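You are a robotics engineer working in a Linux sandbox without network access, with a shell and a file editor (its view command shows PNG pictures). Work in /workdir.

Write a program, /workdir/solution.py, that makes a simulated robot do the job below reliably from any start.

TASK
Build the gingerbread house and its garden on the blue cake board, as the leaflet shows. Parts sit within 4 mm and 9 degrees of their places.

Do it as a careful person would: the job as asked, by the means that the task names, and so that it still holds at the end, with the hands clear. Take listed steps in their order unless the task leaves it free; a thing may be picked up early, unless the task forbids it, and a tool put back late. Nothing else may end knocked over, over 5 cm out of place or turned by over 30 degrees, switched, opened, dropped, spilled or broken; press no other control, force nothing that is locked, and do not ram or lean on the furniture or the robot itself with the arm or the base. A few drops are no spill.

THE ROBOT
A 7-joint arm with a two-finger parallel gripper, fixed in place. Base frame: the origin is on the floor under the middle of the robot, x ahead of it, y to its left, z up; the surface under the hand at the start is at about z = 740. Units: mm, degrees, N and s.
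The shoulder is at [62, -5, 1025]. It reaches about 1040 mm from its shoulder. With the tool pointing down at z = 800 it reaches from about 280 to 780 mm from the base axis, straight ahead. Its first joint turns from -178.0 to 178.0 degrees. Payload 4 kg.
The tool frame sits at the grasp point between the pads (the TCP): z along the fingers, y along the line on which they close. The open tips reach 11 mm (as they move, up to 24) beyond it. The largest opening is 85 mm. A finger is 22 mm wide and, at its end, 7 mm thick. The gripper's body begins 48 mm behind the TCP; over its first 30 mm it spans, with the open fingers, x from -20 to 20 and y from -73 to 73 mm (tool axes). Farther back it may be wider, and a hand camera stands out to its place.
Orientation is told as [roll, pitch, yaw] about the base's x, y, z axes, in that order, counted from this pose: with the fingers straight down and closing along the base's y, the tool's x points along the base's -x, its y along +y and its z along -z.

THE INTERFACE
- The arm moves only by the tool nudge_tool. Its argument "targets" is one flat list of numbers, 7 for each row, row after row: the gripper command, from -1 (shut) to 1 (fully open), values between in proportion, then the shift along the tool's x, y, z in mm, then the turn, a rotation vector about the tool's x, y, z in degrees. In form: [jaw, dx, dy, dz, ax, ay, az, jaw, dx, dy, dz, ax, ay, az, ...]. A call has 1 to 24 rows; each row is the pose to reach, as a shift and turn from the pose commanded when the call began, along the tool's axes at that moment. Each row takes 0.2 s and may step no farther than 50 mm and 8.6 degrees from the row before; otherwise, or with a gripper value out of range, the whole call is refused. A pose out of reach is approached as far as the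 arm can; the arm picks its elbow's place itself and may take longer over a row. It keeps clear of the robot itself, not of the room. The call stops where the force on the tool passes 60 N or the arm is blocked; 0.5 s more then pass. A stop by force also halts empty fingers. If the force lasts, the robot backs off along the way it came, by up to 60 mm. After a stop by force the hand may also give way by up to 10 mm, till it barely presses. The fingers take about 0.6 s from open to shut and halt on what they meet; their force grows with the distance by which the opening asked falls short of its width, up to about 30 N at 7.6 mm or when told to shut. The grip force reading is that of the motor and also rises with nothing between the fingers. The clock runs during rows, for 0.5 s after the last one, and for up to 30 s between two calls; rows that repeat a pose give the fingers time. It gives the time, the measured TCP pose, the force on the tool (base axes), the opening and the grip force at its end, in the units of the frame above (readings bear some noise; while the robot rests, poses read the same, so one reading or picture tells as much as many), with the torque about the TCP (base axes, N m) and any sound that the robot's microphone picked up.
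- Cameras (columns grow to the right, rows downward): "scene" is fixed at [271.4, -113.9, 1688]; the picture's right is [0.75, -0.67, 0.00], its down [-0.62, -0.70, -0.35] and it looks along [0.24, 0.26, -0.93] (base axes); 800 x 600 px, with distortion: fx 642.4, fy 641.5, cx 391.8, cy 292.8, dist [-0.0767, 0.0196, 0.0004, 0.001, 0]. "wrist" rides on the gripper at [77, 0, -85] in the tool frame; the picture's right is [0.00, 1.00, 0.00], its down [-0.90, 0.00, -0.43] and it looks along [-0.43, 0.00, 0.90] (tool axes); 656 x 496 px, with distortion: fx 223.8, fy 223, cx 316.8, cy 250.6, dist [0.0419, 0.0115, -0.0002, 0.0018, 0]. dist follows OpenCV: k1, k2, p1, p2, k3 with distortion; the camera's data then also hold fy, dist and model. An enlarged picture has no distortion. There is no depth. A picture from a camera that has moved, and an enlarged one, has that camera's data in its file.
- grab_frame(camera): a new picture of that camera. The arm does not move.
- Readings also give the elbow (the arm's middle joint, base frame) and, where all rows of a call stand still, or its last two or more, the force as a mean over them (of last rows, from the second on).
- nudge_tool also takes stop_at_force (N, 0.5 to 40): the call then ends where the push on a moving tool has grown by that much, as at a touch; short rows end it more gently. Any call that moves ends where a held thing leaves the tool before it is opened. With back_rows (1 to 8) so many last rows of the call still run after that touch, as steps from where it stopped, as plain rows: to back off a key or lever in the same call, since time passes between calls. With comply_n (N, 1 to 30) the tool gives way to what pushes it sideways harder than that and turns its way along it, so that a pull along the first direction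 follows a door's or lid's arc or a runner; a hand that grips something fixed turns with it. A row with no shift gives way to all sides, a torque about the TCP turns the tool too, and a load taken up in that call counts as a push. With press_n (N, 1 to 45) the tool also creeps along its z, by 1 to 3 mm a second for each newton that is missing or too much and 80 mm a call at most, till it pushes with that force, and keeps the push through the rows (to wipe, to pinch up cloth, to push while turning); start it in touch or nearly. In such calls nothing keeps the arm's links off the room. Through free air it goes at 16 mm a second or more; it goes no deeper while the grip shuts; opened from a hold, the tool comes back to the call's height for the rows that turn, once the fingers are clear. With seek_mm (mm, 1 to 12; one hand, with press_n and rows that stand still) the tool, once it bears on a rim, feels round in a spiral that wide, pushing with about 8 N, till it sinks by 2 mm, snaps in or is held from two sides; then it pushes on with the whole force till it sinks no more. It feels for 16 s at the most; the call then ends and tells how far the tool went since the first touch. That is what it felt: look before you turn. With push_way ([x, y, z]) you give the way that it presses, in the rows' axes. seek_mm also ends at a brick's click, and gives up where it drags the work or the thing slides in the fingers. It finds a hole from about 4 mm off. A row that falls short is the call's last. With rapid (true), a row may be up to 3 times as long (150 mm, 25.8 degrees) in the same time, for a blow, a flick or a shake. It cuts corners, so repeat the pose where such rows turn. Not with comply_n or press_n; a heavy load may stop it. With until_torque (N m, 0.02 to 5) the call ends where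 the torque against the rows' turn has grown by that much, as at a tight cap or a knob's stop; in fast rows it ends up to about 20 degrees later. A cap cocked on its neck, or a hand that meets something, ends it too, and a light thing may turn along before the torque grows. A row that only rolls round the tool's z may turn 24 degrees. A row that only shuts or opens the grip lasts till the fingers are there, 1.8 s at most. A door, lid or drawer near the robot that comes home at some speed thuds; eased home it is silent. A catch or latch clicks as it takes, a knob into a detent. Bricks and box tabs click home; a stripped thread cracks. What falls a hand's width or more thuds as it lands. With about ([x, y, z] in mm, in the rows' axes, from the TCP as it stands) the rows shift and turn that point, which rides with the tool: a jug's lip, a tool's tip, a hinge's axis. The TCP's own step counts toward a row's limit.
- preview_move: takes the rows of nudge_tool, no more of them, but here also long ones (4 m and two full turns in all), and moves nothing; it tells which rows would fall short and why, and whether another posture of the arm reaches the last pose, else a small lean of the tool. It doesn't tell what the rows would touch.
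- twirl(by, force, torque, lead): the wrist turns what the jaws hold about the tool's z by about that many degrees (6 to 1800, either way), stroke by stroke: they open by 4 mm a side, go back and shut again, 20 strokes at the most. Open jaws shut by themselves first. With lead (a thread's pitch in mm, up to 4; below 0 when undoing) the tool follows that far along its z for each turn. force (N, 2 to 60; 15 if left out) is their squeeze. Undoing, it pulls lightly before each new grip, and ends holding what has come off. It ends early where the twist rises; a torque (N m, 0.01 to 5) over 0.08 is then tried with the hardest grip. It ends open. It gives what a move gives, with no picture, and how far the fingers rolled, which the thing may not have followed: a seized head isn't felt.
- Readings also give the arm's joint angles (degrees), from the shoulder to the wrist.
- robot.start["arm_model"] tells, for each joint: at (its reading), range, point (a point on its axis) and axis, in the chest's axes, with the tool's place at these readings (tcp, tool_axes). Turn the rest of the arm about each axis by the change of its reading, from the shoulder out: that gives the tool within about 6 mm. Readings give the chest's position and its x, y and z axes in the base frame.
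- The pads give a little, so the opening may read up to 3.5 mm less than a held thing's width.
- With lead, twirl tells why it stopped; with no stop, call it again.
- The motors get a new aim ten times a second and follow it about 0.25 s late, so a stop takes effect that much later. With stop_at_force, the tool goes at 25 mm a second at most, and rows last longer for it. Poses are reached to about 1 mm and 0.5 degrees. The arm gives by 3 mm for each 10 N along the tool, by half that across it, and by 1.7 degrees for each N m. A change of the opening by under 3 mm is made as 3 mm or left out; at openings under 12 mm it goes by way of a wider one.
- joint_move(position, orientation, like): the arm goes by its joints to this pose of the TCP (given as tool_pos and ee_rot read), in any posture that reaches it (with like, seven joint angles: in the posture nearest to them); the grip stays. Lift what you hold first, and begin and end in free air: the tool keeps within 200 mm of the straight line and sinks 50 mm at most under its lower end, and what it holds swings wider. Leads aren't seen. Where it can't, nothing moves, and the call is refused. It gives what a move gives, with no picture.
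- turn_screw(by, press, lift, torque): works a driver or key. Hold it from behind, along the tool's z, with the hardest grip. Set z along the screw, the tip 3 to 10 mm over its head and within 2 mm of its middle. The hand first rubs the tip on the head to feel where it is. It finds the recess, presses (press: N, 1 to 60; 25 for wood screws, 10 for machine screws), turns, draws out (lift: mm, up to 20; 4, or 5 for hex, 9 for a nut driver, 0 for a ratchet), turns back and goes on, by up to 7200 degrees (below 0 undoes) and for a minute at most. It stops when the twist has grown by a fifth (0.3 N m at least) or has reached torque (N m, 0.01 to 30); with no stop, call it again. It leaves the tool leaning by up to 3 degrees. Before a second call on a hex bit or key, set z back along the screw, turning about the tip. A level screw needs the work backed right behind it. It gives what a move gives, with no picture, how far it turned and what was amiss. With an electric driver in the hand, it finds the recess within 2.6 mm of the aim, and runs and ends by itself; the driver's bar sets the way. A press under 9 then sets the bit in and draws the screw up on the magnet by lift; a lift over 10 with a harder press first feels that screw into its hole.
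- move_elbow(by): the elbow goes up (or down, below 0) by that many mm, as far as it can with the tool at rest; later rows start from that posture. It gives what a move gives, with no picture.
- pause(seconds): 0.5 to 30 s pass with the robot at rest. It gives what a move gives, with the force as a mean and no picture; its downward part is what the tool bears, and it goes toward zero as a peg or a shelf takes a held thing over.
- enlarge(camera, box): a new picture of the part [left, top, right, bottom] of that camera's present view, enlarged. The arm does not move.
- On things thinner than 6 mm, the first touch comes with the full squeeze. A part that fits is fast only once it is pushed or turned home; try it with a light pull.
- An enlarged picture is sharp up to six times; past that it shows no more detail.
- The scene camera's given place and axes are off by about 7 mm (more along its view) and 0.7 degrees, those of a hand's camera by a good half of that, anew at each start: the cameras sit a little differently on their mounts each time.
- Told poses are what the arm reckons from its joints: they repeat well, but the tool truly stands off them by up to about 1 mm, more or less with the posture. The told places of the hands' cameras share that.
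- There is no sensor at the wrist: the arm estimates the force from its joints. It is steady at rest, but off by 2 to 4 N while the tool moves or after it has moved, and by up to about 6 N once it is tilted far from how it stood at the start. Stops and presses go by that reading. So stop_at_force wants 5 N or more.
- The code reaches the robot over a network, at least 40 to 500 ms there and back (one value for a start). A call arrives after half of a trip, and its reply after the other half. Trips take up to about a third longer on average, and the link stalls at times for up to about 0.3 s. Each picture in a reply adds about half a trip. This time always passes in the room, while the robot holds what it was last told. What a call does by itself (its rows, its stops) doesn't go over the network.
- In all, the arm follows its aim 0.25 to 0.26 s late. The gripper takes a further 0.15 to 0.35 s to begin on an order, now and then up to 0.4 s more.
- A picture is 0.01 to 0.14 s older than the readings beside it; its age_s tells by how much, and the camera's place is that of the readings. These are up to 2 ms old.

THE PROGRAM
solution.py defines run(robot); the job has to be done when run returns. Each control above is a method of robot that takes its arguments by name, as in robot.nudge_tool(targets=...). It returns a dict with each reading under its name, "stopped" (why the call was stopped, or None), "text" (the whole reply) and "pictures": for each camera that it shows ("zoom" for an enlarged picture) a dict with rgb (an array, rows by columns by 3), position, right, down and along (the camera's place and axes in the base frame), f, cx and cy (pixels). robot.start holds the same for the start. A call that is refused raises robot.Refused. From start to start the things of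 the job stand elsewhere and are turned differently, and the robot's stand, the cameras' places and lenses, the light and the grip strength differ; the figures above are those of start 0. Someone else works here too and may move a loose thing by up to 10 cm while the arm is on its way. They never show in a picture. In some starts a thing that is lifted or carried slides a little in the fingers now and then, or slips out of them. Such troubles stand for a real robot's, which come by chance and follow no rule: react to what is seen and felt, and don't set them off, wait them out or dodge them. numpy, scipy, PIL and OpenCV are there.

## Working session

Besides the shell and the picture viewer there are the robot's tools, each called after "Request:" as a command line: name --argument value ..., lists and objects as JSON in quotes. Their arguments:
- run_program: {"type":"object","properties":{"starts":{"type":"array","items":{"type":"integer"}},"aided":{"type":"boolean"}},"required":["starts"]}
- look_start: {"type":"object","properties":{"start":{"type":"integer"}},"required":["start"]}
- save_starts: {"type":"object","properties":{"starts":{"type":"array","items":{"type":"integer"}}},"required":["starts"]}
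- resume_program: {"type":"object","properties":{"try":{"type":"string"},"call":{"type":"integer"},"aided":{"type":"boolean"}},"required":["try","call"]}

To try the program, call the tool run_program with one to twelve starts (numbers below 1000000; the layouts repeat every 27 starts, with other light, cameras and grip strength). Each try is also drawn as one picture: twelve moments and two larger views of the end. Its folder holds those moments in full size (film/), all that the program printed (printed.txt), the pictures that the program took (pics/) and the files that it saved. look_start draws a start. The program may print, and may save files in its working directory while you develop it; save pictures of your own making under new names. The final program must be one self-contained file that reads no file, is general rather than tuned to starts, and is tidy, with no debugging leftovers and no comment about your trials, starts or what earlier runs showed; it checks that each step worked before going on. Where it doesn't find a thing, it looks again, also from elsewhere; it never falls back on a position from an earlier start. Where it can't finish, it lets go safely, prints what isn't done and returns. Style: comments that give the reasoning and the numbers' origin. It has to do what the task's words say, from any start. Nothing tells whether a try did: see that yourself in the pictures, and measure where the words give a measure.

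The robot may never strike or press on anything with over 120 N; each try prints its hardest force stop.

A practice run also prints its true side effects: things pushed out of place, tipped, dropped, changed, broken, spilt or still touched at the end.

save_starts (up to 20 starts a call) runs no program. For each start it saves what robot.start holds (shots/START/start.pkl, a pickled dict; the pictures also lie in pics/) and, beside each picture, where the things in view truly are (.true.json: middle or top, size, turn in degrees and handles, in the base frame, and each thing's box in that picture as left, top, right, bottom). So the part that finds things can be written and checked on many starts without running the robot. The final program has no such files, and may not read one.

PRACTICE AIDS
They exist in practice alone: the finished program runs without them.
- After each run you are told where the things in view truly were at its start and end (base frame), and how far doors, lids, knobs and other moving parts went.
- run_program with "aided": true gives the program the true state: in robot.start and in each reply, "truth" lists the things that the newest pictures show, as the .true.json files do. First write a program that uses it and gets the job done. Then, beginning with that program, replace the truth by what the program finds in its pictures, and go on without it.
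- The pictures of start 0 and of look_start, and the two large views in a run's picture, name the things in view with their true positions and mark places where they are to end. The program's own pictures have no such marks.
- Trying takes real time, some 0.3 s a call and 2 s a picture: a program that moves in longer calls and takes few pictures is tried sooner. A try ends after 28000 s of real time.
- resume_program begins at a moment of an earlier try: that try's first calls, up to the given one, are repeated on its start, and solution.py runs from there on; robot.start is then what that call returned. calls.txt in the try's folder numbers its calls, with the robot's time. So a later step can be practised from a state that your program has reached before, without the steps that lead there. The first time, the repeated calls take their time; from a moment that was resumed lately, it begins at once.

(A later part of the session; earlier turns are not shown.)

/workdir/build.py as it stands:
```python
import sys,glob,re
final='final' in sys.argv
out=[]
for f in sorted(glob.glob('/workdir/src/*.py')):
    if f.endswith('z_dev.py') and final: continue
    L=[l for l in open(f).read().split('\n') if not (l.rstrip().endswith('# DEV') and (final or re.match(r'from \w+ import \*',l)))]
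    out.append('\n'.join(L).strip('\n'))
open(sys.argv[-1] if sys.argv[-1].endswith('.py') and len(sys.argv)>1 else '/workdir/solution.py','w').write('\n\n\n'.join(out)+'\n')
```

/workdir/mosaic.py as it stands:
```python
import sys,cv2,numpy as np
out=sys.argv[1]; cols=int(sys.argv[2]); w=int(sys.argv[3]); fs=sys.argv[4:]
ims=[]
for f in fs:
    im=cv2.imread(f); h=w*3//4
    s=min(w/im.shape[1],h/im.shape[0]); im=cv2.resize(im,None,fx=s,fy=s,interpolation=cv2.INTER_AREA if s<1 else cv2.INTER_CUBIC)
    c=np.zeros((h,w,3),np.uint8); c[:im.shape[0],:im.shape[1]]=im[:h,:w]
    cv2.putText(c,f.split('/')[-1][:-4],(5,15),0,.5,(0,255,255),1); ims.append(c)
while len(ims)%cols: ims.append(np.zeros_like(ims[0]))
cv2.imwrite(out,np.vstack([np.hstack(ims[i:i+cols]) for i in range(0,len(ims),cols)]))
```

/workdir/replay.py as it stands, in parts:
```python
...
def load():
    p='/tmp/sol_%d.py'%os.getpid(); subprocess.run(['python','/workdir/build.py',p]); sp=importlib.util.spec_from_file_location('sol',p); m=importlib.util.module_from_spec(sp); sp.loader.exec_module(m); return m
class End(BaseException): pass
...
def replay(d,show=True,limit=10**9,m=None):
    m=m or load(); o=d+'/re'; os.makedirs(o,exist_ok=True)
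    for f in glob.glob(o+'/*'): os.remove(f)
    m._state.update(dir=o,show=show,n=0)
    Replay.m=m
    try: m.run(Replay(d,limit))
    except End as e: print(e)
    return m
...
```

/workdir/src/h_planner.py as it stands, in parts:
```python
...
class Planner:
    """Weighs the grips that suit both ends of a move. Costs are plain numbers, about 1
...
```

```bash
cd /workdir && awk -F'[[/]' '($2>=676 && $2<=690) || ($2>=880 && $2<=894) || ($2>=764 && $2<=776)' runs/033_start71/log.txt | cut -c1-260; cat src/b_models.py
```

```text
[676/119]    arm [346.4, 361.2, 865.2] [-39.3, 2.3, -100.2] o22.5 g4.4 F[2.1, 2.4, 0.5] q[38, 50, 8, 77, -32, 85, 62]   [ 0.5  -0.74  0.12 -0.22  0.03  0.07]
[680/119]    arm [264.4, 407.7, 860.5] [0.0, -34.9, -157.4] o22.1 g4.4 F[2.8, 1.3, 0.4] q[64, 54, 25, 70, -31, 95, -13]   [-0.32  0.04  0.33  0.02 -0.04  0.08]
[680/119] hold q0.98/0.97 s0.68 n99 [ 1.19  0.03  0.12 -2.58 -0.91  1.6 ] true-est [1.1 0.3 0.3] tilt 3/3 yaw -54.0/23
[680/119] board q0.87/0.31 s0.57 n458 at [238.7 464.9 754. ] ypr [37.9  0.   0. ]
[683/119]    arm [264.6, 407.6, 847.9] [-3.6, -33.9, -155.3] o22.1 g3.8 F[2.9, 1.4, 0.2] q[63, 54, 24, 73, -32, 91, -10]   [ 0.34 -0.27  0.29 -0.01  0.14  0.06]
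[683/119] hold q0.94/0.78 s0.56 n88 [ 0.62  0.04  0.13 -2.53  0.04  1.57] true-est [0.8 0.4 0.5] tilt 1/1 yaw -54.0/23
[683/119] board q0.85/0.24 s0.54 n420 at [239.1 464.7 753.9] ypr [37.9  0.   0. ]
[683/119] off by 0.84 1.09
[687/119]    arm [266.4, 407.9, 831.8] [-3.7, -35.1, -155.2] o22.1 g6.1 F[2.0, -0.8, 0.8] q[62, 56, 23, 72, -33, 91, -9] stopped in row 8: the force on the tool changed by as much as was asked; the commanded pose now lies on the row's line, as far along as the
[687/119] SETBACK red lollipop the arm was stopped: stopped in row 8: the force on the tool changed by as much as was asked; the commanded pose now lies on the row's line, as far along as the tool got
[688/119]    arm [266.3, 408.1, 832.1] [-3.7, -35.0, -155.2] o22.1 g6.0 F[1.9, -0.7, 0.5] q[62, 56, 23, 72, -33, 90, -9]   [-0.18 -0.24 -0.23 -0.    0.1  -0.01]
[765/129]    arm [269.9, 398.4, 855.6] [0.0, 55.2, -22.0] o22.1 g3.8 F[0.7, 0.6, 0.6] q[9, 65, -48, 86, -8, 67, 118]   [-0.25  0.12  0.13 -0.05  0.15  0.12]
[768/129]    arm [269.9, 398.5, 855.9] [0.0, 55.2, -22.1] o22.1 g4.8 F[0.8, 0.8, 0.2] q[33, 54, -1, 87, -43, 81, 147]   [ 0.06  0.19 -0.04 -0.13  0.14  0.17]
[768/129] hold q0.94/0.86 s0.39 n46 [-0.36  0.04  0.16 -0.79 -0.94 -0.7 ] true-est [-0.7 -0.4  0.5] tilt 1/1 yaw -106.0/-22
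[768/129] board q0.85/0.65 s0.51 n259 at [239.6 464.4 753.9] ypr [37.7 -0.  -0. ]
[771/129]    arm [270.4, 397.8, 843.1] [-1.9, 55.7, -23.6] o22.1 g4.6 F[0.7, 0.5, 1.3] q[33, 56, -2, 86, -43, 81, 147]   [ 0.14 -0.36 -0.11  0.04 -0.22  0.03]
[771/129] hold q0.90/0.74 s0.37 n46 [-0.35 -0.02  0.12 -0.56 -1.01 -0.38] true-est [-0.7  0.2 -0.1] tilt 0/0 yaw -106.0/-22
[771/130] board q0.85/0.67 s0.54 n279 at [239.4 464.2 753.9] ypr [37.7 -0.  -0. ]
[771/130] off by 0.35 0.53
[774/130]    arm [270.1, 397.7, 822.3] [-1.1, 56.0, -23.0] o22.1 g3.6 F[-0.3, 0.7, 1.1] q[33, 58, -2, 86, -43, 79, 149]   [ 0.15 -0.36  0.   -0.06 -0.01  0.02]
[774/130] seated 0.55 0.02
[776/130]    arm [270.2, 397.7, 822.5] [-1.1, 56.0, -23.0] o32.3 g0.1 F[-0.2, 0.7, 1.2] q[33, 58, -2, 86, -43, 79, 149]   [ 0.24 -0.25 -0.19 -0.05 -0.01  0.02]
[883/155]    arm [304.4, 436.7, 860.6] [0.0, -35.4, -157.5] o22.1 g6.1 F[2.0, 0.3, 0.3] q[43, 62, -22, 54, -1, 97, -36]   [ 0.15  0.37  0.27  0.05 -0.22  0.04]
[883/155] hold q0.96/0.86 s0.64 n99 [-0.65 -0.01  0.24 -0.17  0.02 -0.17] true-est [-0.6  0.2  0.2] tilt 0/0 yaw -57.0/23
[883/156] board q0.85/0.35 s0.56 n617 at [239.2 465.2 753.9] ypr [37.8  0.   0. ]
[886/156]    arm [304.4, 438.7, 847.1] [0.1, -34.9, -157.5] o22.1 g5.2 F[2.1, 0.8, 0.6] q[43, 62, -21, 54, -1, 95, -36]   [ 0.24 -0.22 -0.03 -0.1   0.12  0.07]
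[886/156] hold q0.94/0.91 s0.58 n101 [-0.71 -0.05  0.16 -0.21 -0.29 -0.13] true-est [ 0.3 -0.3 -0.5] tilt 1/0 yaw -57.0/23
[886/156] board q0.83/0.40 s0.51 n598 at [239.  465.2 754. ] ypr [37.8  0.   0. ]
[886/156] off by 0.40 0.26
[889/156]    arm [304.7, 439.6, 829.5] [-0.3, -34.8, -157.3] o22.1 g4.7 F[1.8, 0.2, 5.7] q[43, 64, -21, 55, 0, 93, -35]   [-0.85 -0.88 -3.09  0.13 -0.09 -0.07]
[889/156] seated 3.63 0.18
[891/156]    arm [304.5, 439.5, 829.2] [-0.1, -34.8, -157.4] o33.2 g0.1 F[1.9, 0.0, 0.4] q[43, 64, -21, 55, 0, 93, -35]   [-0.7  -0.69 -0.35 -0.02 -0.08  0.01]
[894/156]    arm [327.7, 448.1, 863.5] [-0.1, -34.8, -157.4] o33.2 g0.2 F[2.1, 1.4, -0.6] q[43, 64, -21, 45, 0, 101, -35]   [ 0.23  0.34  2.44 -0.02 -0.08  0.01]
[894/156] MOVED yellow lollipop [243.0, 430.0, 778.0] -99.00 124 pic 125
from a_geom import *  # DEV

# ------------------------------------------------------------------ the hand

PAD = 7.0          # a finger's thickness at its end
LINK = 57.1        # the length of the links on which a finger swings


def tip(opening):
    """How far the finger tips reach past the TCP: 11 mm when open, 24 when shut."""
    return 0.94 * np.sqrt(LINK ** 2 - (opening / 2 - 5.2) ** 2) - 29.6


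def link(a, b, radius):
    """The outline of a bar with round ends."""
    way = np.degrees(np.arctan2(b[1] - a[1], b[0] - a[0]))
    return arc(a, radius, way + 90, way + 270, 4) + arc(b, radius, way - 90, way + 90, 4)


@lru_cache(maxsize=None)
def fingers(opening):
    """Both fingers with their four-bar linkages, in the tool frame."""
    y, z = opening / 2, tip(opening)
    swing = 33.4 - np.degrees(np.arcsin((y - 5.2) / LINK))
    knee = arc((30.6, -83.1), 31.8, swing, swing, 1)[0]
    pad = [(-11, z - 37.5), (11, z - 37.5), *arc((7, z - 4), 4, 0, 90, 3), *arc((-7, z - 4), 4, 90, 180, 3)]
    back = [(y + 5, z - 5), (y + 13, z - 5), (y + 15, z - 36), (y + 27, z - 45), (y + 25, z - 56), (y + 5, z - 46)]
    bars = ((back, 7.5), (link((y + 7.8, z - 44.4), (12.7, -76.6), 6.5), 18.5),
            (link((y + 25.7, z - 50.9), knee, 6.5), 13.5), (link(knee, (30.6, -83.1), 8), 13.5))
    shapes = []
    for side in (-1, 1):
        shapes.append(Shape(pad, PAD / 2, None, pose((0, side * (y + PAD / 2), 0))))
        shapes += [Shape(outline, half, None, pose(z=90 * side)) for outline, half in bars]
    return Solid(shapes)


# The gripper's base, the wrist, the hand camera and the module behind it.
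WRIST = Solid([
    Shape([(0, -66), (20, -66), (39, -80), (39, -145), (48, -150), (48, -330), (0, -330)], None, None),
    block(35, 103, -20, 20, -125, -76, None),
    block(35, 80, -48, 48, -175, -140, None),
])
WRIST_LENGTH = 310     # from the TCP to the middle of the wrist
CAMERA = (77, 0, -85)


@lru_cache(maxsize=None)
def finger_tips(opening):
    """Points on the rims of the pads' ends."""
    rim = [*arc((7, -4), 4, 0, 90, 2), (3.5, 0), (0, 0), (11, -9), (11, -14), (11, -19)]
    return np.array([(sx * x, sy * (opening / 2 + y), tip(opening) + z)
                     for x, z in rim for y in (0, PAD / 2, PAD) for sx in (-1, 1) for sy in (-1, 1)])


@lru_cache(maxsize=None)
def hand_points(opening):
    return np.r_[fingers(opening).skin(5)[0], WRIST.skin(12)[0]]


# ------------------------------------------------------------------ the kit
# Sizes are those of the kit's parts. A plate's frame is at the middle of its foot,
# with z up and y through its thickness.

THICK = 7.0
TABLE_TOP = 740.0


def plate(right, colour="ginger"):
    return Solid([Shape(mirrored(right), THICK / 2, colour)])


def rails(at, half, colour):
    """Two chamfered rails that leave 0.55 mm on each side of a plate."""
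    profile = [(4.05, 0), (7.6, 0), (7.6, 9.3), (5.5, 9.3), (4.05, 7.5)]
    return [Shape(profile, half, colour, at @ pose(z=turn)) for turn in (90, -90)]


def stops(at, x):
    """The two blocks that close a slot's ends."""
    return [block(x, x + 2.35, -7.55, 7.55, 0, 7.4, "white").moved(at @ pose(z=turn)) for turn in (0, 180)]


def socket(at, colour):
    return [Shape([(2.8, 0), (7.7, 0), (6.5, 14.4), (3.9, 14.4), (2.8, 10.7)], None, colour, at)]


# Places on the board: its frame is at the middle of its top, y from the garden to the house.
HOUSE = pose((0, 52, 0))
FRONT, BACK = (HOUSE @ pose((0, y, 0)) for y in (-39, 39))
WALLS = [HOUSE @ pose((x, 0, 0), z=90) for x in (-44, 44)]
TREE = pose((-88, -32, 0))
FIGURE_SLOT = pose((82, -30, 0))
FENCE_SLOTS = [pose((x, -98, 0)) for x in (-72, 72)]
SOCKETS = [pose((x, -58, 0)) for x in (-24, 24)]

BOARD_THICK = 14.0
BOARD_TOP = TABLE_TOP + BOARD_THICK
# The slab's rim is rounded, so that its upper edge shows 1.7 mm under the top.
BOARD = Solid([block(-129.7, 129.7, -117.2, 117.2, -BOARD_THICK, -1.7, "blue"),
               block(-127, 127, -114.5, 114.5, -2, 0, "edgeless")] + sum(
    [rails(at, 32.9, "white") + stops(at, 52.4) for at in (FRONT, BACK)]
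    + [rails(at, 24.8, "white") for at in WALLS]
    + [rails(TREE @ pose((x, 0, 0)), 10.35, "white") for x in (-18.55, 18.55)] + [stops(TREE, 30.4)]
    + [rails(FIGURE_SLOT, 18.7, "white") + stops(FIGURE_SLOT, 20.3)]
    + [rails(at, 31.9, "white") + stops(at, 33.4) for at in FENCE_SLOTS]
    + [socket(at, "white") for at in SOCKETS], []))

# The two holders: frames at the middle of their tops, x along their length.
HOLDER_THICK = 10.0
HOLDER_SLAB = block(-162.5, 162.5, -67.5, 67.5, -HOLDER_THICK, 0, "wood")
SLOTS = [pose((45 * k, 0, 0), z=90) for k in range(-3, 4)]
FENCE_RESTS = [pose((x, 0, 0), z=90) for x in (-140, -98)]
ROOF_RESTS = [pose((x, 0, 0)) for x in (-35, 57)]
STICK_RESTS = [pose((135, y, 0)) for y in (-46, 46)]
SLOTTED = Solid([HOLDER_SLAB] + sum([rails(at, 32, "wood") for at in SLOTS], []))
FLAT = Solid([HOLDER_SLAB] + sum([rails(at, 30, "wood") for at in FENCE_RESTS]
                                 + [socket(at, "wood") for at in STICK_RESTS], []))

# The leaflet is an A3 card that leans back by 27 degrees; its frame is at the middle
# of its lower edge, y away from the reader.
CARD = Shape([(-210, 0), (210, 0), (210, 297), (-210, 297)], 0.5, "white", pose(x=-27))
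LEAFLET = Solid([CARD])
LEAFLET_ROOM = Solid([Shape([(-3, 0), (195, 0), (140, 272), (130, 272)], 218, None, pose(z=90))])

GABLE = [(50, 0), (50, 48.4), (59.2, 55.0), (66.5, 64.3), (62.8, 66.7), (57.3, 61.2), (0, 106)]
TIERS = [(29, 0), (29, 11.5), (19.6, 28.2), (24.3, 28.2), (14.7, 47.4), (18.8, 47.4)]
PITCH = 38.0       # of the gables' slopes
STICK = 57.0       # from the middle of a lollipop's head to the end of its stick

WINDOW = plate(GABLE)
DOOR = plate(arc((0, 34.2), 13.1, 90, 0, 6) + [(13.1, 0)] + GABLE)
SIDE = plate([(34.5, 0), (34.5, 62)])
FORKED = plate(TIERS + [(9.8, 66), (6.1, 66), (4.15, 62.4), (4.15, 34), (0, 34)], "green")
POINTED = plate([(0, 35.7), (4.15, 35.7), (4.15, 3.6), (6.1, 0)] + TIERS + [(0.3, 86)], "green")
FIGURE = plate([(0, 19), (5.4, 0), (18.9, 0), (18.9, 11), (11, 29), (11, 36)] + arc((20.3, 40.7), 4.7, -90, 90, 6)
               + [(5, 47.5)] + arc((0, 56.8), 11, -50, 90, 8))
FENCE = plate([(32, 0), (32, 26.4), (24, 33.2), (16, 26.4), (8, 33.2), (0, 26.4)])
ROOF = Solid([block(-34.6, 34.6, -54, 54, 0, THICK, "ginger"),
              Shape([(0, 7), (8.9, 7), (8.7, 19), (7.4, 22.5), (4.5, 25.3), (0, 25.3)], None, "red")])
CHIMNEY = Solid([Shape(mirrored([(0, 12.3), (15.9, 0), (15.9, 33.3)]), 10.9, "ginger"),
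                 block(-16.2, 16.2, -11.2, 11.2, 33.3, 36.5, "white")])


def lollipop(colour):
    """Its frame is at the middle of the head, with the stick along -z."""
    band = Shape([(0, -2.6), (11, -2.6), (11, 2.6), (0, 2.6)], None, colour)
    stick = Shape([(0, -STICK), (2, -STICK), (2, -9), (0, -9)], None, "white")
    return Solid([Ball(10.1, colour), band, stick])
```

```bash
cd /workdir && cat > dev/dumpstate.py <<'EOF'
"""dumpstate.py run name: replay a try till the planner first fails; keep the bench's state"""
import sys; sys.path.insert(0,'/workdir')
from replay import *
m=load(); d,name=sys.argv[1:3]
orig=m.Planner.plan
def plan(s,part):
    try: return orig(s,part)
    except m.Setback:
        pickle.dump({t.name:(t.T,t.base and t.base.name) for t in s.bench.things},open(f'/workdir/dev/state{name}.pkl','wb')); raise End('dumped '+part.name)
m.Planner.plan=plan
replay(d,True,m=m)
EOF
(python dev/dumpstate.py runs/033_start74 20b > /tmp/d1.txt 2>&1 &) ; python dev/dumpstate.py runs/033_start71 17b; cat /tmp/d1.txt
for r in runs/02[2-6]_* runs/033_*; do [ -f $r/log.txt ] && grep -v "   arm" $r/log.txt | awk -v r=$r '/plan .* lollipop .* board/{p=$0; sub(/.*plan /,"",p); on=1} on&&/off by/{o=$4} on&&(/seated/||/SETBACK/){s=$0; sub(/^[^ ]* /,"",s); s=substr(s,1,30)} on&&(/\] left /||/SETBACK/){l=$0; sub(/^[^ ]* /,"",l); print r, p, "|", s, "|", substr(l,1,60); on=0}'; done
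```

```text
red lollipop: the arm was stopped: stopped in row 8: the force on the tool changed by as much as was asked; the commanded pose now lies on the row's line, as far along as the tool got
yellow lollipop: it isn't where it was
dumped yellow lollipop
dumped chimney
runs/022_start22 red lollipop 0.00 board tilts 3.25 0.00 | seated 1.35 0.17 | left 2.81 5.11 TRUE [ 3.  -0.7  1. ] tilt 6
runs/024_start0 red lollipop 8.38 board w 22 tilts 40.51 50.00 | SETBACK red lollipop the finge | SETBACK red lollipop the fingers didn't close on it
runs/024_start0 red lollipop 10.93 board w 22 tilts 60.99 50.00 | SETBACK red lollipop the arm w | SETBACK red lollipop the arm was stopped: stopped in row 3: 
runs/024_start0 red lollipop 11.53 board w 22 tilts 61.62 50.00 | SETBACK red lollipop the arm f | SETBACK red lollipop the arm fell short of its aim
runs/024_start0 red lollipop 11.72 board w 22 tilts 61.88 50.00 | SETBACK red lollipop the arm f | SETBACK red lollipop the arm fell short of its aim
runs/024_start0 red lollipop 12.31 board w 22 tilts 61.03 50.00 | SETBACK red lollipop there is  | SETBACK red lollipop there is no clear way there
runs/024_start2 red lollipop 0.00 board w 22 tilts 2.95 0.00 | seated 1.76 0.26 | left 3.19 4.70 TRUE [-0.5 -2.   1. ] tilt 6
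runs/024_start2 yellow lollipop 0.01 board w 22 tilts 4.01 0.00 | seated 0.67 0.25 | left 2.60 5.03 TRUE [2.  0.3 1. ] tilt 5
runs/024_start3 red lollipop 0.00 board w 22 tilts 1.87 0.00 | seated 1.23 0.18 | left 2.07 0.58 TRUE [0.9 0.4 1. ] tilt 2
runs/024_start3 yellow lollipop 0.09 board w 22 tilts 4.21 0.00 | seated 0.86 0.16 | left 3.02 5.03 TRUE [-0.3 -2.6  1. ] tilt 6
runs/024_start3 yellow lollipop 0.01 board w 22 tilts 5.93 0.00 | seated 1.71 0.33 | left 2.99 3.49 TRUE [-2.4 -0.4  1. ] tilt 5
runs/024_start3 red lollipop 0.05 board w 22 tilts 9.07 0.00 | seated 0.73 0.27 | left 2.46 4.33 TRUE [0.2 2.6 1. ] tilt 3
runs/024_start3 yellow lollipop 0.06 board w 22 tilts 12.49 0.00 | seated 2.25 0.34 | left 3.71 5.81 TRUE [-2.4  2.4  1. ] tilt 6
runs/024_start3 yellow lollipop 0.06 board w 22 tilts 6.07 0.00 | seated 2.78 0.38 | left 2.51 2.60 TRUE [-1.7  1.7  1. ] tilt 2
runs/024_start44 red lollipop 6.01 board w 22 tilts 32.71 50.00 | SETBACK red lollipop the arm w | SETBACK red lollipop the arm was stopped: stopped in row 6: 
runs/024_start44 red lollipop 1.85 board w 22 tilts 31.12 50.00 | seated 2.90 0.19 | left 8.31 5.03 TRUE [ 4.5 -3.   4. ] tilt 10
runs/024_start44 red lollipop 0.02 board w 22 tilts 6.69 0.00 | seated 1.95 0.14 | left 3.13 4.65 TRUE [-1.8  0.5  1. ] tilt 5
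runs/024_start44 yellow lollipop 4.83 board w 22 tilts 30.92 50.00 | SETBACK yellow lollipop it isn | SETBACK yellow lollipop it isn't where it was
runs/025_start30 red lollipop 0.00 board w 22 tilts 2.55 0.00 | seated 0.94 0.12 | left 0.79 3.43 TRUE [-0.   1.8  0.5] tilt 4
runs/025_start30 yellow lollipop 0.35 board w 22.60 tilts 14.40 20.00 | seated 0.64 0.20 | left 0.61 0.87 TRUE [ 0.1 -0.4  0.5] tilt 1
runs/025_start32 red lollipop 0.42 board w 22.55 tilts 19.16 20.00 | seated 0.40 0.24 | left 0.94 3.51 TRUE [ 1.1 -2.   0.5] tilt 3
runs/025_start32 yellow lollipop 6.88 board w 22.00 tilts 45.09 35.00 | seated 0.48 0.20 | left 1.33 5.01 TRUE [-1.3 -2.9  0.5] tilt 6
runs/026_start27 red lollipop 10.61 board w 20.20 tilts 37.17 55.00 | seated 1.17 0.05 | left 0.83 0.15 TRUE [-0.4 -0.4  0.5] tilt 0
runs/026_start27 yellow lollipop 0.00 board w 22 tilts 2.64 0.00 | seated 0.85 0.10 | left 1.22 6.14 TRUE [-2.4 -1.8  0.5] tilt 6
runs/026_start29 red lollipop 0.00 board w 22 tilts 1.97 0.00 | seated 0.57 0.14 | left 0.98 3.50 TRUE [-2.3  0.7  0.5] tilt 4
runs/026_start29 yellow lollipop 0.00 board w 22 tilts 3.15 0.00 | seated 0.32 0.29 | left 0.59 0.10 TRUE [ 0.3 -0.1  0.5] tilt 0
runs/026_start34 red lollipop 0.00 board w 22 tilts 2.45 0.00 | seated 0.47 0.08 | left 0.84 2.29 TRUE [-0.  -1.4  0.5] tilt 2
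runs/026_start34 yellow lollipop 0.07 board w 22 tilts 3.68 0.00 | seated 0.87 0.18 | left 1.04 1.87 TRUE [ 0.5 -1.3  0.5] tilt 2
runs/026_start49 red lollipop 0.00 board w 22 tilts 2.18 0.00 | seated 0.37 0.25 | left 1.14 5.25 TRUE [-0.5 -3.1  0.5] tilt 5
runs/026_start49 yellow lollipop 5.91 board w 22.00 tilts 45.18 35.00 | seated 0.56 0.12 | left 0.96 5.89 TRUE [-2.2 -1.2  0.5] tilt 6
runs/033_start58 red lollipop 6.43 board w 20.95 tilts 24.36 55.00 | seated 0.80 0.43 | left 0.92 1.60 TRUE [-1.5 -0.2  0.5] tilt 2
runs/033_start58 yellow lollipop 5.99 board w 22.00 tilts 24.62 55.00 | seated 0.20 0.24 | left 0.99 5.18 TRUE [2.5 0.2 0.5] tilt 5
runs/033_start60 red lollipop 0.00 board w 22 tilts 2.20 0.00 | seated 0.45 0.17 | left 0.69 0.04 TRUE [-0.3 -1.1  0.5] tilt 0
runs/033_start60 yellow lollipop 0.01 board w 22 tilts 4.11 0.00 | seated 0.27 0.22 | left 1.06 1.53 TRUE [-1.2  0.1  0.5] tilt 2
runs/033_start68 red lollipop 0.00 board w 22 tilts 2.17 0.00 | seated 0.89 0.14 | left 1.09 5.83 TRUE [-1.7 -2.5  0.5] tilt 6
runs/033_start68 yellow lollipop 6.08 board w 22.00 tilts 24.96 55.00 | seated 0.46 0.19 | left 1.00 5.71 TRUE [ 2.3 -2.4  0.5] tilt 6
runs/033_start71 red lollipop 5.86 board w 22.00 tilts 44.49 35.00 | SETBACK red lollipop the arm w | SETBACK red lollipop the arm was stopped: stopped in row 8: 
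runs/033_start71 red lollipop 7.03 board w 22.00 tilts 24.76 55.00 | seated 0.55 0.02 | left 1.04 5.45 TRUE [-1.1 -2.2  0.5] tilt 6
runs/033_start71 yellow lollipop 6.46 board w 22.00 tilts 45.18 35.00 | SETBACK yellow lollipop it isn | SETBACK yellow lollipop it isn't where it was
```

```bash
cd /workdir && grep "calibrated" runs/033_start71/log.txt | cut -c1-200; ls runs/033_start71/re | grep -i "put_.*lolli"; python mosaic.py /tmp/m.jpg 2 1400 $(ls runs/033_start71/re/*put_*lolli* | sed -n '4p;8p;12p;6p'); cat src/c_vision.py | sed -n 1,260p
```

```text
[58/9] calibrated q0.97/0.91 s0.91 n1441 at [238.5 464.5 754. ] ypr [37.8 -0.  -0. ] [-1.46  0.16  1.01 -0.11  0.31  0.1 ]
[58/9] calibrated q0.97/0.90 s0.91 n1439 at [238.5 464.5 754. ] ypr [37.8 -0.  -0. ] [-0.02 -0.01  0.01 -0.    0.    0.  ]
[58/11] calibrated q0.85/0.83 s0.63 n12333 at [238.4 464.5 753.9] ypr [37.9 -0.  -0. ] [-0.18 -0.01 -0.07 -0.01  0.03  0.01]
[58/12] calibrated q0.85/0.83 s0.63 n12333 at [238.4 464.5 753.9] ypr [37.9 -0.  -0. ] [-0.    0.01 -0.    0.    0.   -0.  ]
090_put_red_lollipop.jpg
091_put_red_lollipop.jpg
097_put_red_lollipop.jpg
098_put_red_lollipop.jpg
102_put_red_lollipop.jpg
103_put_red_lollipop.jpg
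109_put_red_lollipop.jpg
110_put_red_lollipop.jpg
116_put_yellow_lollipop.jpg
117_put_yellow_lollipop.jpg
123_put_yellow_lollipop.jpg
124_put_yellow_lollipop.jpg
from b_models import *  # DEV

# ------------------------------------------------------------------ pictures

# Colours as ranges of u = log(red / green) and v = log(green / blue), which
# hardly change with shade. They hold once the camera's cast is taken out.
COLOURS = {
    "ginger": ((0.38, 0.90), (0.33, 3.0)),
    "green": ((-3.0, -0.20), (0.28, 3.0)),
    "blue": ((-0.50, -0.09), (-0.35, 0.0)),
    "white": ((-0.09, 0.13), (-0.10, 0.22)),
    "wood": ((0.10, 0.37), (0.19, 0.75)),
    "red": ((0.85, 3.0), (-0.60, 0.45)),
    "yellow": ((0.05, 0.45), (0.90, 5.0)),
}
# Toward its outline, glossy sugar mirrors its surroundings and pales to these.
PALE = {"red": ((0.15, 3.0), (-0.60, 0.20)), "yellow": ((-0.02, 0.45), (0.25, 5.0))}
BLUE_CHROMA = np.array([-0.20, -0.125])   # the board under neutral light
WOOD_CHROMA = np.array([0.12, 0.24])      # and the table


def within(value, low, high, soft=0.04):
    return np.clip(np.minimum(value - low, high - value) / (2 * soft) + 0.5, 0, 1)


def sample(image, uv):
    """The image at these pixel places, 0 outside it."""
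    flat = uv.reshape(-1, 2).astype(np.float32)
    padded = np.zeros((-(-max(len(flat), 1) // 1024) * 1024, 2), np.float32)
    padded[:len(flat)] = flat
    out = cv2.remap(image, padded.reshape(-1, 1024, 2), None, cv2.INTER_LINEAR)
    return out.reshape(-1, *image.shape[2:])[:len(flat)].reshape(uv.shape[:-1] + image.shape[2:])


def camera_pose(picture):
    T = np.eye(4)
    T[:3, :3] = Rotation.from_matrix(np.c_[picture["right"], picture["down"], picture["along"]]).as_matrix()
    T[:3, 3] = picture["position"]
    return T


class View:
    """An undistorted picture and the pose it was taken from.

    screens are the (solid, pose) pairs of the robot that may stand in its way;
    wobble is how far (mm) it may be shifted against other views.
    """

    def __init__(self, picture, T, cast=(0, 0), screens=(), wobble=0.3):
        self.rgb, self.f = picture["rgb"], picture["f"]
        self.centre = np.array([picture["cx"], picture["cy"]])
        self.size = np.array(self.rgb.shape[1::-1])
        self.T, self.cast, self.screens, self.wobble = T, cast, list(screens), wobble
        self._cache = {}

    @property
    def eye(self):
        return self.T[:3, 3]

    def project(self, points):
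        p = (points - self.eye) @ self.T[:3, :3]
        return self.f * p[..., :2] / p[..., 2:].clip(1) + self.centre

    def ray(self, uv):
        d = (np.asarray(uv) - self.centre) / self.f
        return np.concatenate([d, np.ones_like(d[..., :1])], -1) @ self.T[:3, :3].T

    def on_level(self, uv, z):
        ray = self.ray(uv)
        return self.eye + ray * (z - self.eye[2]) / ray[..., 2:]

    def scale(self, points):
        """Pixels per mm at these points."""
        return self.f / ((points - self.eye) @ self.T[:3, 2]).clip(1)

    def frames(self, points, margin=3):
        uv = self.project(points)
        return np.all((uv > margin) & (uv < self.size - 1 - margin), -1)

    def sees(self, points, others=()):
        """Which points are in the picture with neither the robot nor others before them."""
        seen = self.frames(points)
        for things, depth in ((self.screens, -1.0), (others, 0.3)):
            for solid, T in things:
                i = np.flatnonzero(seen)
                if len(i):
                    back = inv(T)
                    seen[i] = ~solid.hides(apply(back, points[i]), apply(back, self.eye), depth)
        return seen

    def shift(self, by):
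        """Correct the pose that the picture was taken from."""
        self.T, self.screens = by @ self.T, [(solid, by @ T) for solid, T in self.screens]

    def _kept(self, key, make):
        if key not in self._cache:
            self._cache[key] = make()
        return self._cache[key]

    @lru_cache(maxsize=12)
    def smooth(self, blur):
        return cv2.GaussianBlur(self.rgb.astype(np.float32), (0, 0), blur)

    def chroma(self):
        def make():
            log = np.log(self.smooth(1.0) + 6)
            return log[..., :2] - log[..., 1:] - np.float32(self.cast)
        return self._kept("chroma", make)

    def colour(self, name):
        """How much each pixel is of this colour, 0 to 1."""
        def make():
            (u, v), uv = COLOURS[name], self.chroma()
            share = within(uv[..., 0], *u) * within(uv[..., 1], *v)
            # The black fingers are as colourless as icing.
            return share * within(self.smooth(1.0)[..., 1], 50, 999, 15) if name == "white" else share
        return self._kept(name, make)

    def cover(self, things, colour=None):
        """The pixels covered by these things, or by their shapes that may be of one colour."""
        mask = np.zeros(self.rgb.shape[:2], np.uint8)
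        for solid, T in things:
            for shape in solid.shapes:
                if colour is None or shape.colour in (None, colour):
                    drawn = [self.project(apply(T, facet)).clip(-9000, 9000) for facet in shape.facets()]
                    if shape.half is None:
                        drawn = [cv2.convexHull(np.concatenate(drawn).astype(np.float32))]
                    for polygon in drawn:
                        cv2.fillPoly(mask, [np.round(polygon).astype(np.int32)], 1)
        return mask

    def forget(self):
        self._cache = {}


# ------------------------------------------------------------------ fitting a solid to pictures

SWELL = 0.15       # mm by which blur may move a whole silhouette in or out


class Edges:
    """The edges of a solid that a view should show, in the solid's frame."""

    def __init__(self, solid, T, view, others):
        eye = apply(inv(T), view.eye)
        found = [(s.colour, *s.contour(eye)) for s in solid.shapes if s.colour in COLOURS]
        colour = np.concatenate([np.full(len(p), c) for c, p, _, _ in found])
        p, m, rim = (np.concatenate(c) for c in list(zip(*found))[1:])
        length, m = np.linalg.norm(m, axis=1), unit(m)
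        # Both sides of an edge have to be in sight for it to be measured.
        seen = view.sees(apply(T, p + 0.15 * m), [(solid, T), *others])
        for side in (-0.8, 0.8):
            seen[seen] = view.sees(apply(T, p + side * m)[seen], others)
        self.view, self.colour, self.p, self.m, self.rim = view, colour[seen], p[seen], m[seen], rim[seen]
        self.length = length[seen]
        # A silhouette before something of its own colour need not show.
        self.plain = self.rim.copy()
        outside = view.project(apply(T, self.p + 0.8 * self.m))
        for name in set(self.colour) & {"ginger", "green"}:
            self.plain &= (self.colour != name) | (sample(view.cover(others, name), outside) == 0)
        for name in set(self.colour) & set(PALE):
            i, beyond = self.colour == name, self.p + 0.3 * self.m
            own = Solid([s for s in solid.shapes if s.colour == name])
            self.rim[i] &= ~own.hides(beyond[i] + 40 * unit(beyond[i] - eye), eye, 0)
            self.plain &= self.rim

    def measure(self, T, reach):
        """Scan across each edge and score every place where the picture has one."""
        view, n = self.view, len(self.p)
        p, m = apply(T, self.p), self.m @ T[:3, :3].T
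        self.pixel = 1 / view.scale(p)
        step = np.maximum(reach / 9, 0.8 * self.pixel)
        blur = float(np.clip(2 ** np.round(np.log2(np.median(step / self.pixel) * 0.7)), 0.5, 4))
        taps = np.arange(-13, 14)
        line = p[:, None] + (step[:, None] * taps)[..., None] * m[:, None]
        along = np.cross(m, unit(p - view.eye)) * np.maximum(self.pixel * 1.5, 0.35)[:, None]
        uv = np.stack([view.project(line + k * along[:, None]) for k in (-1, 0, 1)])
        rgb = sample(view.smooth(blur), uv).mean(0)
        inside = np.zeros((n, len(taps)), np.float32)
        for name in set(self.colour):
            i = self.colour == name
            inside[i] = sample(view.colour(name), uv[:, i]).mean(0)
            if name in PALE:
                chroma = sample(view.chroma(), uv[:, i]).mean(0)
                pale = within(chroma[..., 0], *PALE[name][0]) * within(chroma[..., 1], *PALE[name][1])
                inside[i] = np.maximum(inside[i], 0.8 * pale)
        # A change of hue counts for more than one of brightness, which shadows also give.
        change = rgb[:, 2:] - rgb[:, :-2]
        level = rgb[:, 2:] + rgb[:, :-2] + 30
        relative = 2 * change / level
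        # In deep shade the grain and its smoothing blur the edges, so these count for less.
        self.weight = self.length * (rgb[:, 10:17].max((1, 2)) / 80).clip(0.2, 1) ** 2
        contrast = np.abs(relative.mean(2)) + 3 * relative.std(2)
        strength = np.linalg.norm(change, axis=2) + 3 * (relative.std(2) * level.mean(2))
        a, b, c = strength[:, 1:-3], strength[:, 2:-2], strength[:, 3:-1]
        peak = (b >= a) & (b > c) & view.frames(line, 1)[:, 3:-3]
        self.places = step[:, None] * (taps[3:-3] + (0.5 * (a - c) / (a - 2 * b + c - 1e-6)).clip(-0.5, 0.5))
        before = np.maximum(inside[:, :-6], inside[:, 1:-5])
        after = np.minimum(inside[:, 6:], inside[:, 5:-1])
        fitting = np.where(self.rim[:, None], (0.05 + before) * (1 - 0.65 * after), 0.4 * before * after)
        self.scores = peak * fitting * np.clip((contrast[:, 2:-2] - 0.03) / 0.15, 0, 1)

    def match(self, moved, spread):
        """For edges moved so far since the scan: the gap to the likeliest place, and its score."""
        gaps = self.places - moved[:, None]
        spread = np.maximum(spread, self.pixel)[:, None]
        best = np.argmax(self.scores / (1 + (gaps / spread) ** 2) ** 2, 1)
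        rows = np.arange(len(best))
        return gaps[rows, best], self.scores[rows, best]


class Fit:
    """A pose found in pictures. quality is the share of the silhouette that lies on edges
    of the right colour, weakest the least such share on any of its sides, and count the number
    of edge points looked at. support is a finer measure, for choosing between fits: it
    also weighs how near and how clear the edges are. mount corrects the camera's pose."""

    def __init__(self, T, quality=0.0, weakest=0.0, count=0, support=0.0, mount=None):
        self.T, self.quality, self.weakest, self.count = T, quality, weakest, count
        self.support, self.mount = support, mount


def levers(T, p, m):
    """How a small shift and turn in the frame T move the points p along m."""
    p, m = apply(inv(T), p), m @ T[:3, :3]
    return np.c_[m, np.radians(np.cross(p, m))]


def fit(solid, T, views, freedom, others=(), reach=4.0, pivot=None, mount=None):
    """Move a solid from T until its edges lie on those in the views.

    freedom gives how far it may be expected to shift and turn along the axes of
    pivot (by default its own). With mount, the same for the camera on its mount,
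    which is then solved for as well. The scans narrow from reach to 0.8 mm.
    """
    grip = np.eye(4) if pivot is None else inv(T) @ pivot
    first = T @ grip
    spreads = [freedom, np.full(6, 1e-4) if mount is None else mount]
    spreads += [np.full(3, v.wobble if len(views) > 1 else 1e-4) for v in views]
    # Blur makes silhouettes look a little swollen or shrunk, which must not pass for distance.
    spreads.append([SWELL])
    stiffness = 1 / np.concatenate(spreads).astype(float) ** 2
    state = np.zeros(len(stiffness))
    reaches = [reach * 0.55 ** k for k in range(8) if reach * 0.55 ** k > 1.0] + [0.8, 0.8]
    edges = []
    for k, span in enumerate(reaches):
        # A camera that is off by a pose sees what a true one would of a solid moved the other way.
        seen = [v.T @ inv(shifted(twist(state[6:12]), state[12 + 3 * i:15 + 3 * i])) @ inv(v.T) @ T
                for i, v in enumerate(views)]
        if k in (0, len(reaches) - 3):
            edges = [Edges(solid, S, v, [(o, S @ inv(T) @ P) for o, P in others]) for S, v in zip(seen, views)]
        used = []
        for i, (e, S) in enumerate(zip(edges, seen)):
            if len(e.p) > 3:
                e.measure(S, span)
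                p, m = apply(S, e.p), e.m @ S[:3, :3].T
                J = np.zeros((len(p), len(state)))
                J[:, :6], J[:, 6:12] = levers(S @ grip, p, m), -levers(e.view.T, p, m)
                J[:, 12 + 3 * i:15 + 3 * i], J[:, -1] = J[:, 6:9], e.rim
                used.append((e, J))
```

View /tmp/m.jpg

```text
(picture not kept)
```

```bash
cd /workdir && cat dev/dumpviews.py dev/ds.py; cat dev/aim.py | head -40; ls -la /tmp/*.pkl dev/*.pkl 2>/dev/null | head; sed -n 260,300p src/c_vision.py
```

```text
"""dump the arguments of study / hold / board / take fits of a replayed run (with the code that ran it)"""
import sys; sys.path.insert(0,'/workdir')
from replay import *
d=sys.argv[1].rstrip('/'); m=load(); out=[]; pics={}
def vd(v):
    pics[v.n]=(v.rgb,v.f,v.centre); return dict(n=v.n,T=v.T.copy(),cast=v.cast,wobble=v.wobble,opening=v.opening,screens=[T for _,T in v.screens],held=v.held)
def ctx(b): return dict(things={t.name:None if t.T is None else t.T.copy() for t in b.things},held=b.held and b.held.name,in_hand=b.in_hand,gripped=b.gripped,grip=b.grip and (b.grip.T,b.grip.pivot,b.grip.width,tuple(b.grip.contact.play)),camera=b.arm.camera,truth=m._truth(),t=m._state['t'])
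look=m.Bench.look
def look2(s,*a,**k):
    v=look(s,*a,**k); v.opening=round(max(s.arm.opening,1)); v.held=s.held and s.held.name; return v
m.Bench.look=look2
def wrap(name,f):
    g=getattr(m.Finder,name)
    def h(s,*a,**k):
        out.append(dict(kind=name,**ctx(s.bench),**f(*a,**k))); return g(s,*a,**k)
    setattr(m.Finder,name,h)
wrap('fit_board',lambda view,place:dict(views=[vd(view)],place=place))
wrap('check_hold',lambda view:dict(views=[vd(view)]))
wrap('confirm',lambda part,view,*a,**k:dict(views=[vd(view)],part=part.name,args=a))
ms=m.Finder.measure
def ms2(s,p,views,others):
    r=ms(s,p,views,others); out.append(dict(kind='study',**ctx(s.bench),views=[vd(v) for v in views],part=p.name,found=r.T,q=r.quality)); return r
m.Finder.measure=ms2
replay(d,show=False,m=m)
pickle.dump((out,pics),open('/workdir/data/'+os.path.basename(d)+'.pkl','wb'))
import sys; sys.path.insert(0,'/workdir')
from replay import *
m=load(); m._state['dir']='/tmp'; np.set_printoptions(suppress=True,linewidth=200,precision=2)
class Fake:
    Refused=Exception
    def __init__(s,n=0): s.start=pickle.load(open(f'/workdir/shots/{n}/start.pkl','rb'))
B=m.Builder(Fake()); b=B.bench; by={t.name:t for t in b.things}
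def items(kind,test=lambda r:True,files=None):
    for f in files or sorted(glob.glob('/workdir/data/*.pkl')):
        out,pics=pickle.load(open(f,'rb'))
        for r in out:
            if r['kind']==kind and test(r):
                r['run']=os.path.basename(f)[:-4]; r['pics']=pics; yield r
def setup(r):
    for n,T in r['things'].items(): by[n].T=T
    b.held=by.get(r['held']); b.in_hand=r['in_hand']; b.gripped=r['gripped']; m._state['truth']=r['truth']
    b.arm.mount=m.inv(b.arm.told_camera)@r['camera']
    if r['grip']:
        g=m.Grip(r['grip'][0],r['grip'][2],m.Contact((),r['grip'][3]),0,r['grip'][1][:3,3],11); b.grip=g
    views=[]
    for v in r['views']:
        rgb,f,c=r['pics'][v['n']]
        sc=[(m.fingers(v['opening']),v['screens'][0])]+([(by[v['held']].solid,v['screens'][1])] if v['held'] else [])
        w=m.View(dict(rgb=rgb,f=f,cx=c[0],cy=c[1]),v['T'],v['cast'],sc,v['wobble']); w.n=v['n']; views.append(w)
    return views
def true_of(part,T):
    c=[t for t in m._truth() if m._is(part,t)]
    return min(c,key=lambda t:np.linalg.norm(m.apply(T,part.solid.middle)-t['centre'])) if c else None
import sys,re,numpy as np
sys.path.insert(0,'/workdir/src')
from a_geom import *
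np.set_printoptions(suppress=True,precision=2,linewidth=200)
DOWN=pose(y=180)
rows=[]
for l in open(sys.argv[1]+'/log.txt'):
    if '   arm' not in l: continue
    g=re.findall(r'\[([^\]]*)\]',l)
    p=eval(g[1]); r=eval(g[2]); T=pose(p,*r)@DOWN
    d=np.array(g[5].split(),float) if len(g)>5 else None
    rows.append((T,d))
aim=rows[0][0]; C=aim.copy(); C2=aim.copy(); Tp=aim
for k,(T,d) in enumerate(rows[1:90]):
    if d is None: aim=C=C2=T; continue
    tgt=T@inv(twist(d)); step=inv(aim)@tgt
    C=C@step
    # variant: shift along the measured axes
    N=np.eye(4); N[:3,3]=C2[:3,3]+Tp[:3,:3]@step[:3,3]; N[:3,:3]=Tp[:3,:3]@step[:3,:3]@Tp[:3,:3].T@C2[:3,:3]; C2=N
    kept=np.all(np.less(apart(tgt,T),(1.5,.7))); aim=between(tgt,T,.25) if kept else T
    if np.linalg.norm(step[:3,3])>3: print(k,'%5.0f'%np.linalg.norm(step[:3,3]),d,untwist(inv(C)@T),untwist(inv(C2)@T))
    Tp=T
-rw-r--r-- 1 agent agent  766 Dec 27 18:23 dev/cal.pkl
-rw-r--r-- 1 agent agent  766 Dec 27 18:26 dev/cal2.pkl
-rw-r--r-- 1 agent agent 2478 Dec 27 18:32 dev/poses16.pkl
-rw-r--r-- 1 agent agent  278 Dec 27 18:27 dev/scenecal16.pkl
-rw-r--r-- 1 agent agent 3325 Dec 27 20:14 dev/state0.pkl
-rw-r--r-- 1 agent agent 3326 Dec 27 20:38 dev/state1.pkl
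-rw-r--r-- 1 agent agent 3324 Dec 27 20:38 dev/state10.pkl
-rw-r--r-- 1 agent agent 3326 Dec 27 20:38 dev/state12.pkl
-rw-r--r-- 1 agent agent 3326 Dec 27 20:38 dev/state13.pkl
-rw-r--r-- 1 agent agent 3166 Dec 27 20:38 dev/state14.pkl
                used.append((e, J))
        if not used:
            return Fit(T)
        step = np.zeros(len(state))
        for spread in span * np.array([0.8, 0.55, 0.4, 0.3]):
            H, g = np.diag(stiffness), -stiffness * state
            for e, J in used:
                gap, score = e.match(J @ step + e.rim * state[-1], spread)
                # Neighbouring points share their errors, hence the floor of 0.4 mm.
                noise = 0.4 ** 2 + (1.5 * e.pixel) ** 2 + (0.5 * spread) ** 2
                w = e.weight * score / noise / (1 + (gap / np.maximum(spread, e.pixel)) ** 2) ** 2
                H, g = H + (J.T * w) @ J, g + (J.T * w) @ (gap + J @ step)
            step = np.linalg.solve(H, g)
        T = T @ grip @ twist(step[:6]) @ inv(grip)
        state = state + step
        state[:6] = untwist(inv(first) @ T @ grip)
    tally = []
    for e, J in used:
        gap, score = e.match(J[:, :-1] @ step[:-1] + e.rim * state[-1], 0.3)
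        hit = (np.abs(gap) < np.maximum(0.6, 1.2 * e.pixel)) & (score > 0.12)
        right, down = (e.m @ T[:3, :3].T @ e.view.T[:3, :2]).T
        side = np.round(np.arctan2(down, right) / (np.pi / 2)) % 4
        close = score / (1 + (gap / np.maximum(0.4, e.pixel)) ** 2) ** 2
        tally.append(np.c_[hit * e.weight, close * e.weight, e.weight, side][e.plain])
    hits, close, weights, side = np.concatenate(tally).T
    sides = [hits[side == k].sum() / weights[side == k].sum() for k in range(4) if weights[side == k].sum() > 1.5]
    count = weights.sum()
    # The 15 makes a fit that rests on few points count for less.
    return Fit(T, hits.sum() / max(count, 1), min(sides, default=0), count, close.sum() / (count + 15), twist(state[6:12]))


# ------------------------------------------------------------------ searching pictures for a solid

class Pattern:
    """Fields of colour seen from above, to be searched for like a solid. Each is given by its
    colour and two opposite corners, between which it rises along y; all count the same."""

    def __init__(self, *fields):
        self.colours = np.array([colour for colour, _, _ in fields])
        self.corners = np.array([corners for _, *corners in fields], float)
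        self.middle, self.radius = self.corners.mean((0, 1)), np.abs(self.corners).max()
```

```bash
cd /workdir && ls -la data; df -h /workdir | tail -1; rm -f data/*.pkl; (for r in 58 68 74; do python dev/dumpviews.py runs/033_start$r; done >/dev/null 2>&1 &) ; for r in 71 60; do python dev/dumpviews.py runs/033_start$r >/dev/null 2>&1; done; sleep 20; ls -la data
```

```text
total 163532
drwxr-xr-x  3 agent agent     4096 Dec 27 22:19 .
drwxr-xr-x 10 agent agent     4096 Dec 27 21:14 ..
-rw-r--r--  1 agent agent 93680268 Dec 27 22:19 025_start30.pkl
-rw-r--r--  1 agent agent 73760279 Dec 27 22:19 025_start32.pkl
drwxr-xr-x  2 agent agent     4096 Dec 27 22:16 old
/dev/vda        252G  3.8G   78G   5% /
total 375496
drwxr-xr-x  3 agent agent      4096 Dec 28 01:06 .
drwxr-xr-x 10 agent agent      4096 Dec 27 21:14 ..
-rw-r--r--  1 agent agent  80708547 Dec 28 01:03 033_start58.pkl
-rw-r--r--  1 agent agent  90703299 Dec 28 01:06 033_start60.pkl
-rw-r--r--  1 agent agent  85674632 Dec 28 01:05 033_start68.pkl
-rw-r--r--  1 agent agent 127390084 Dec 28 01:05 033_start71.pkl
drwxr-xr-x  2 agent agent      4096 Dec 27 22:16 old
```

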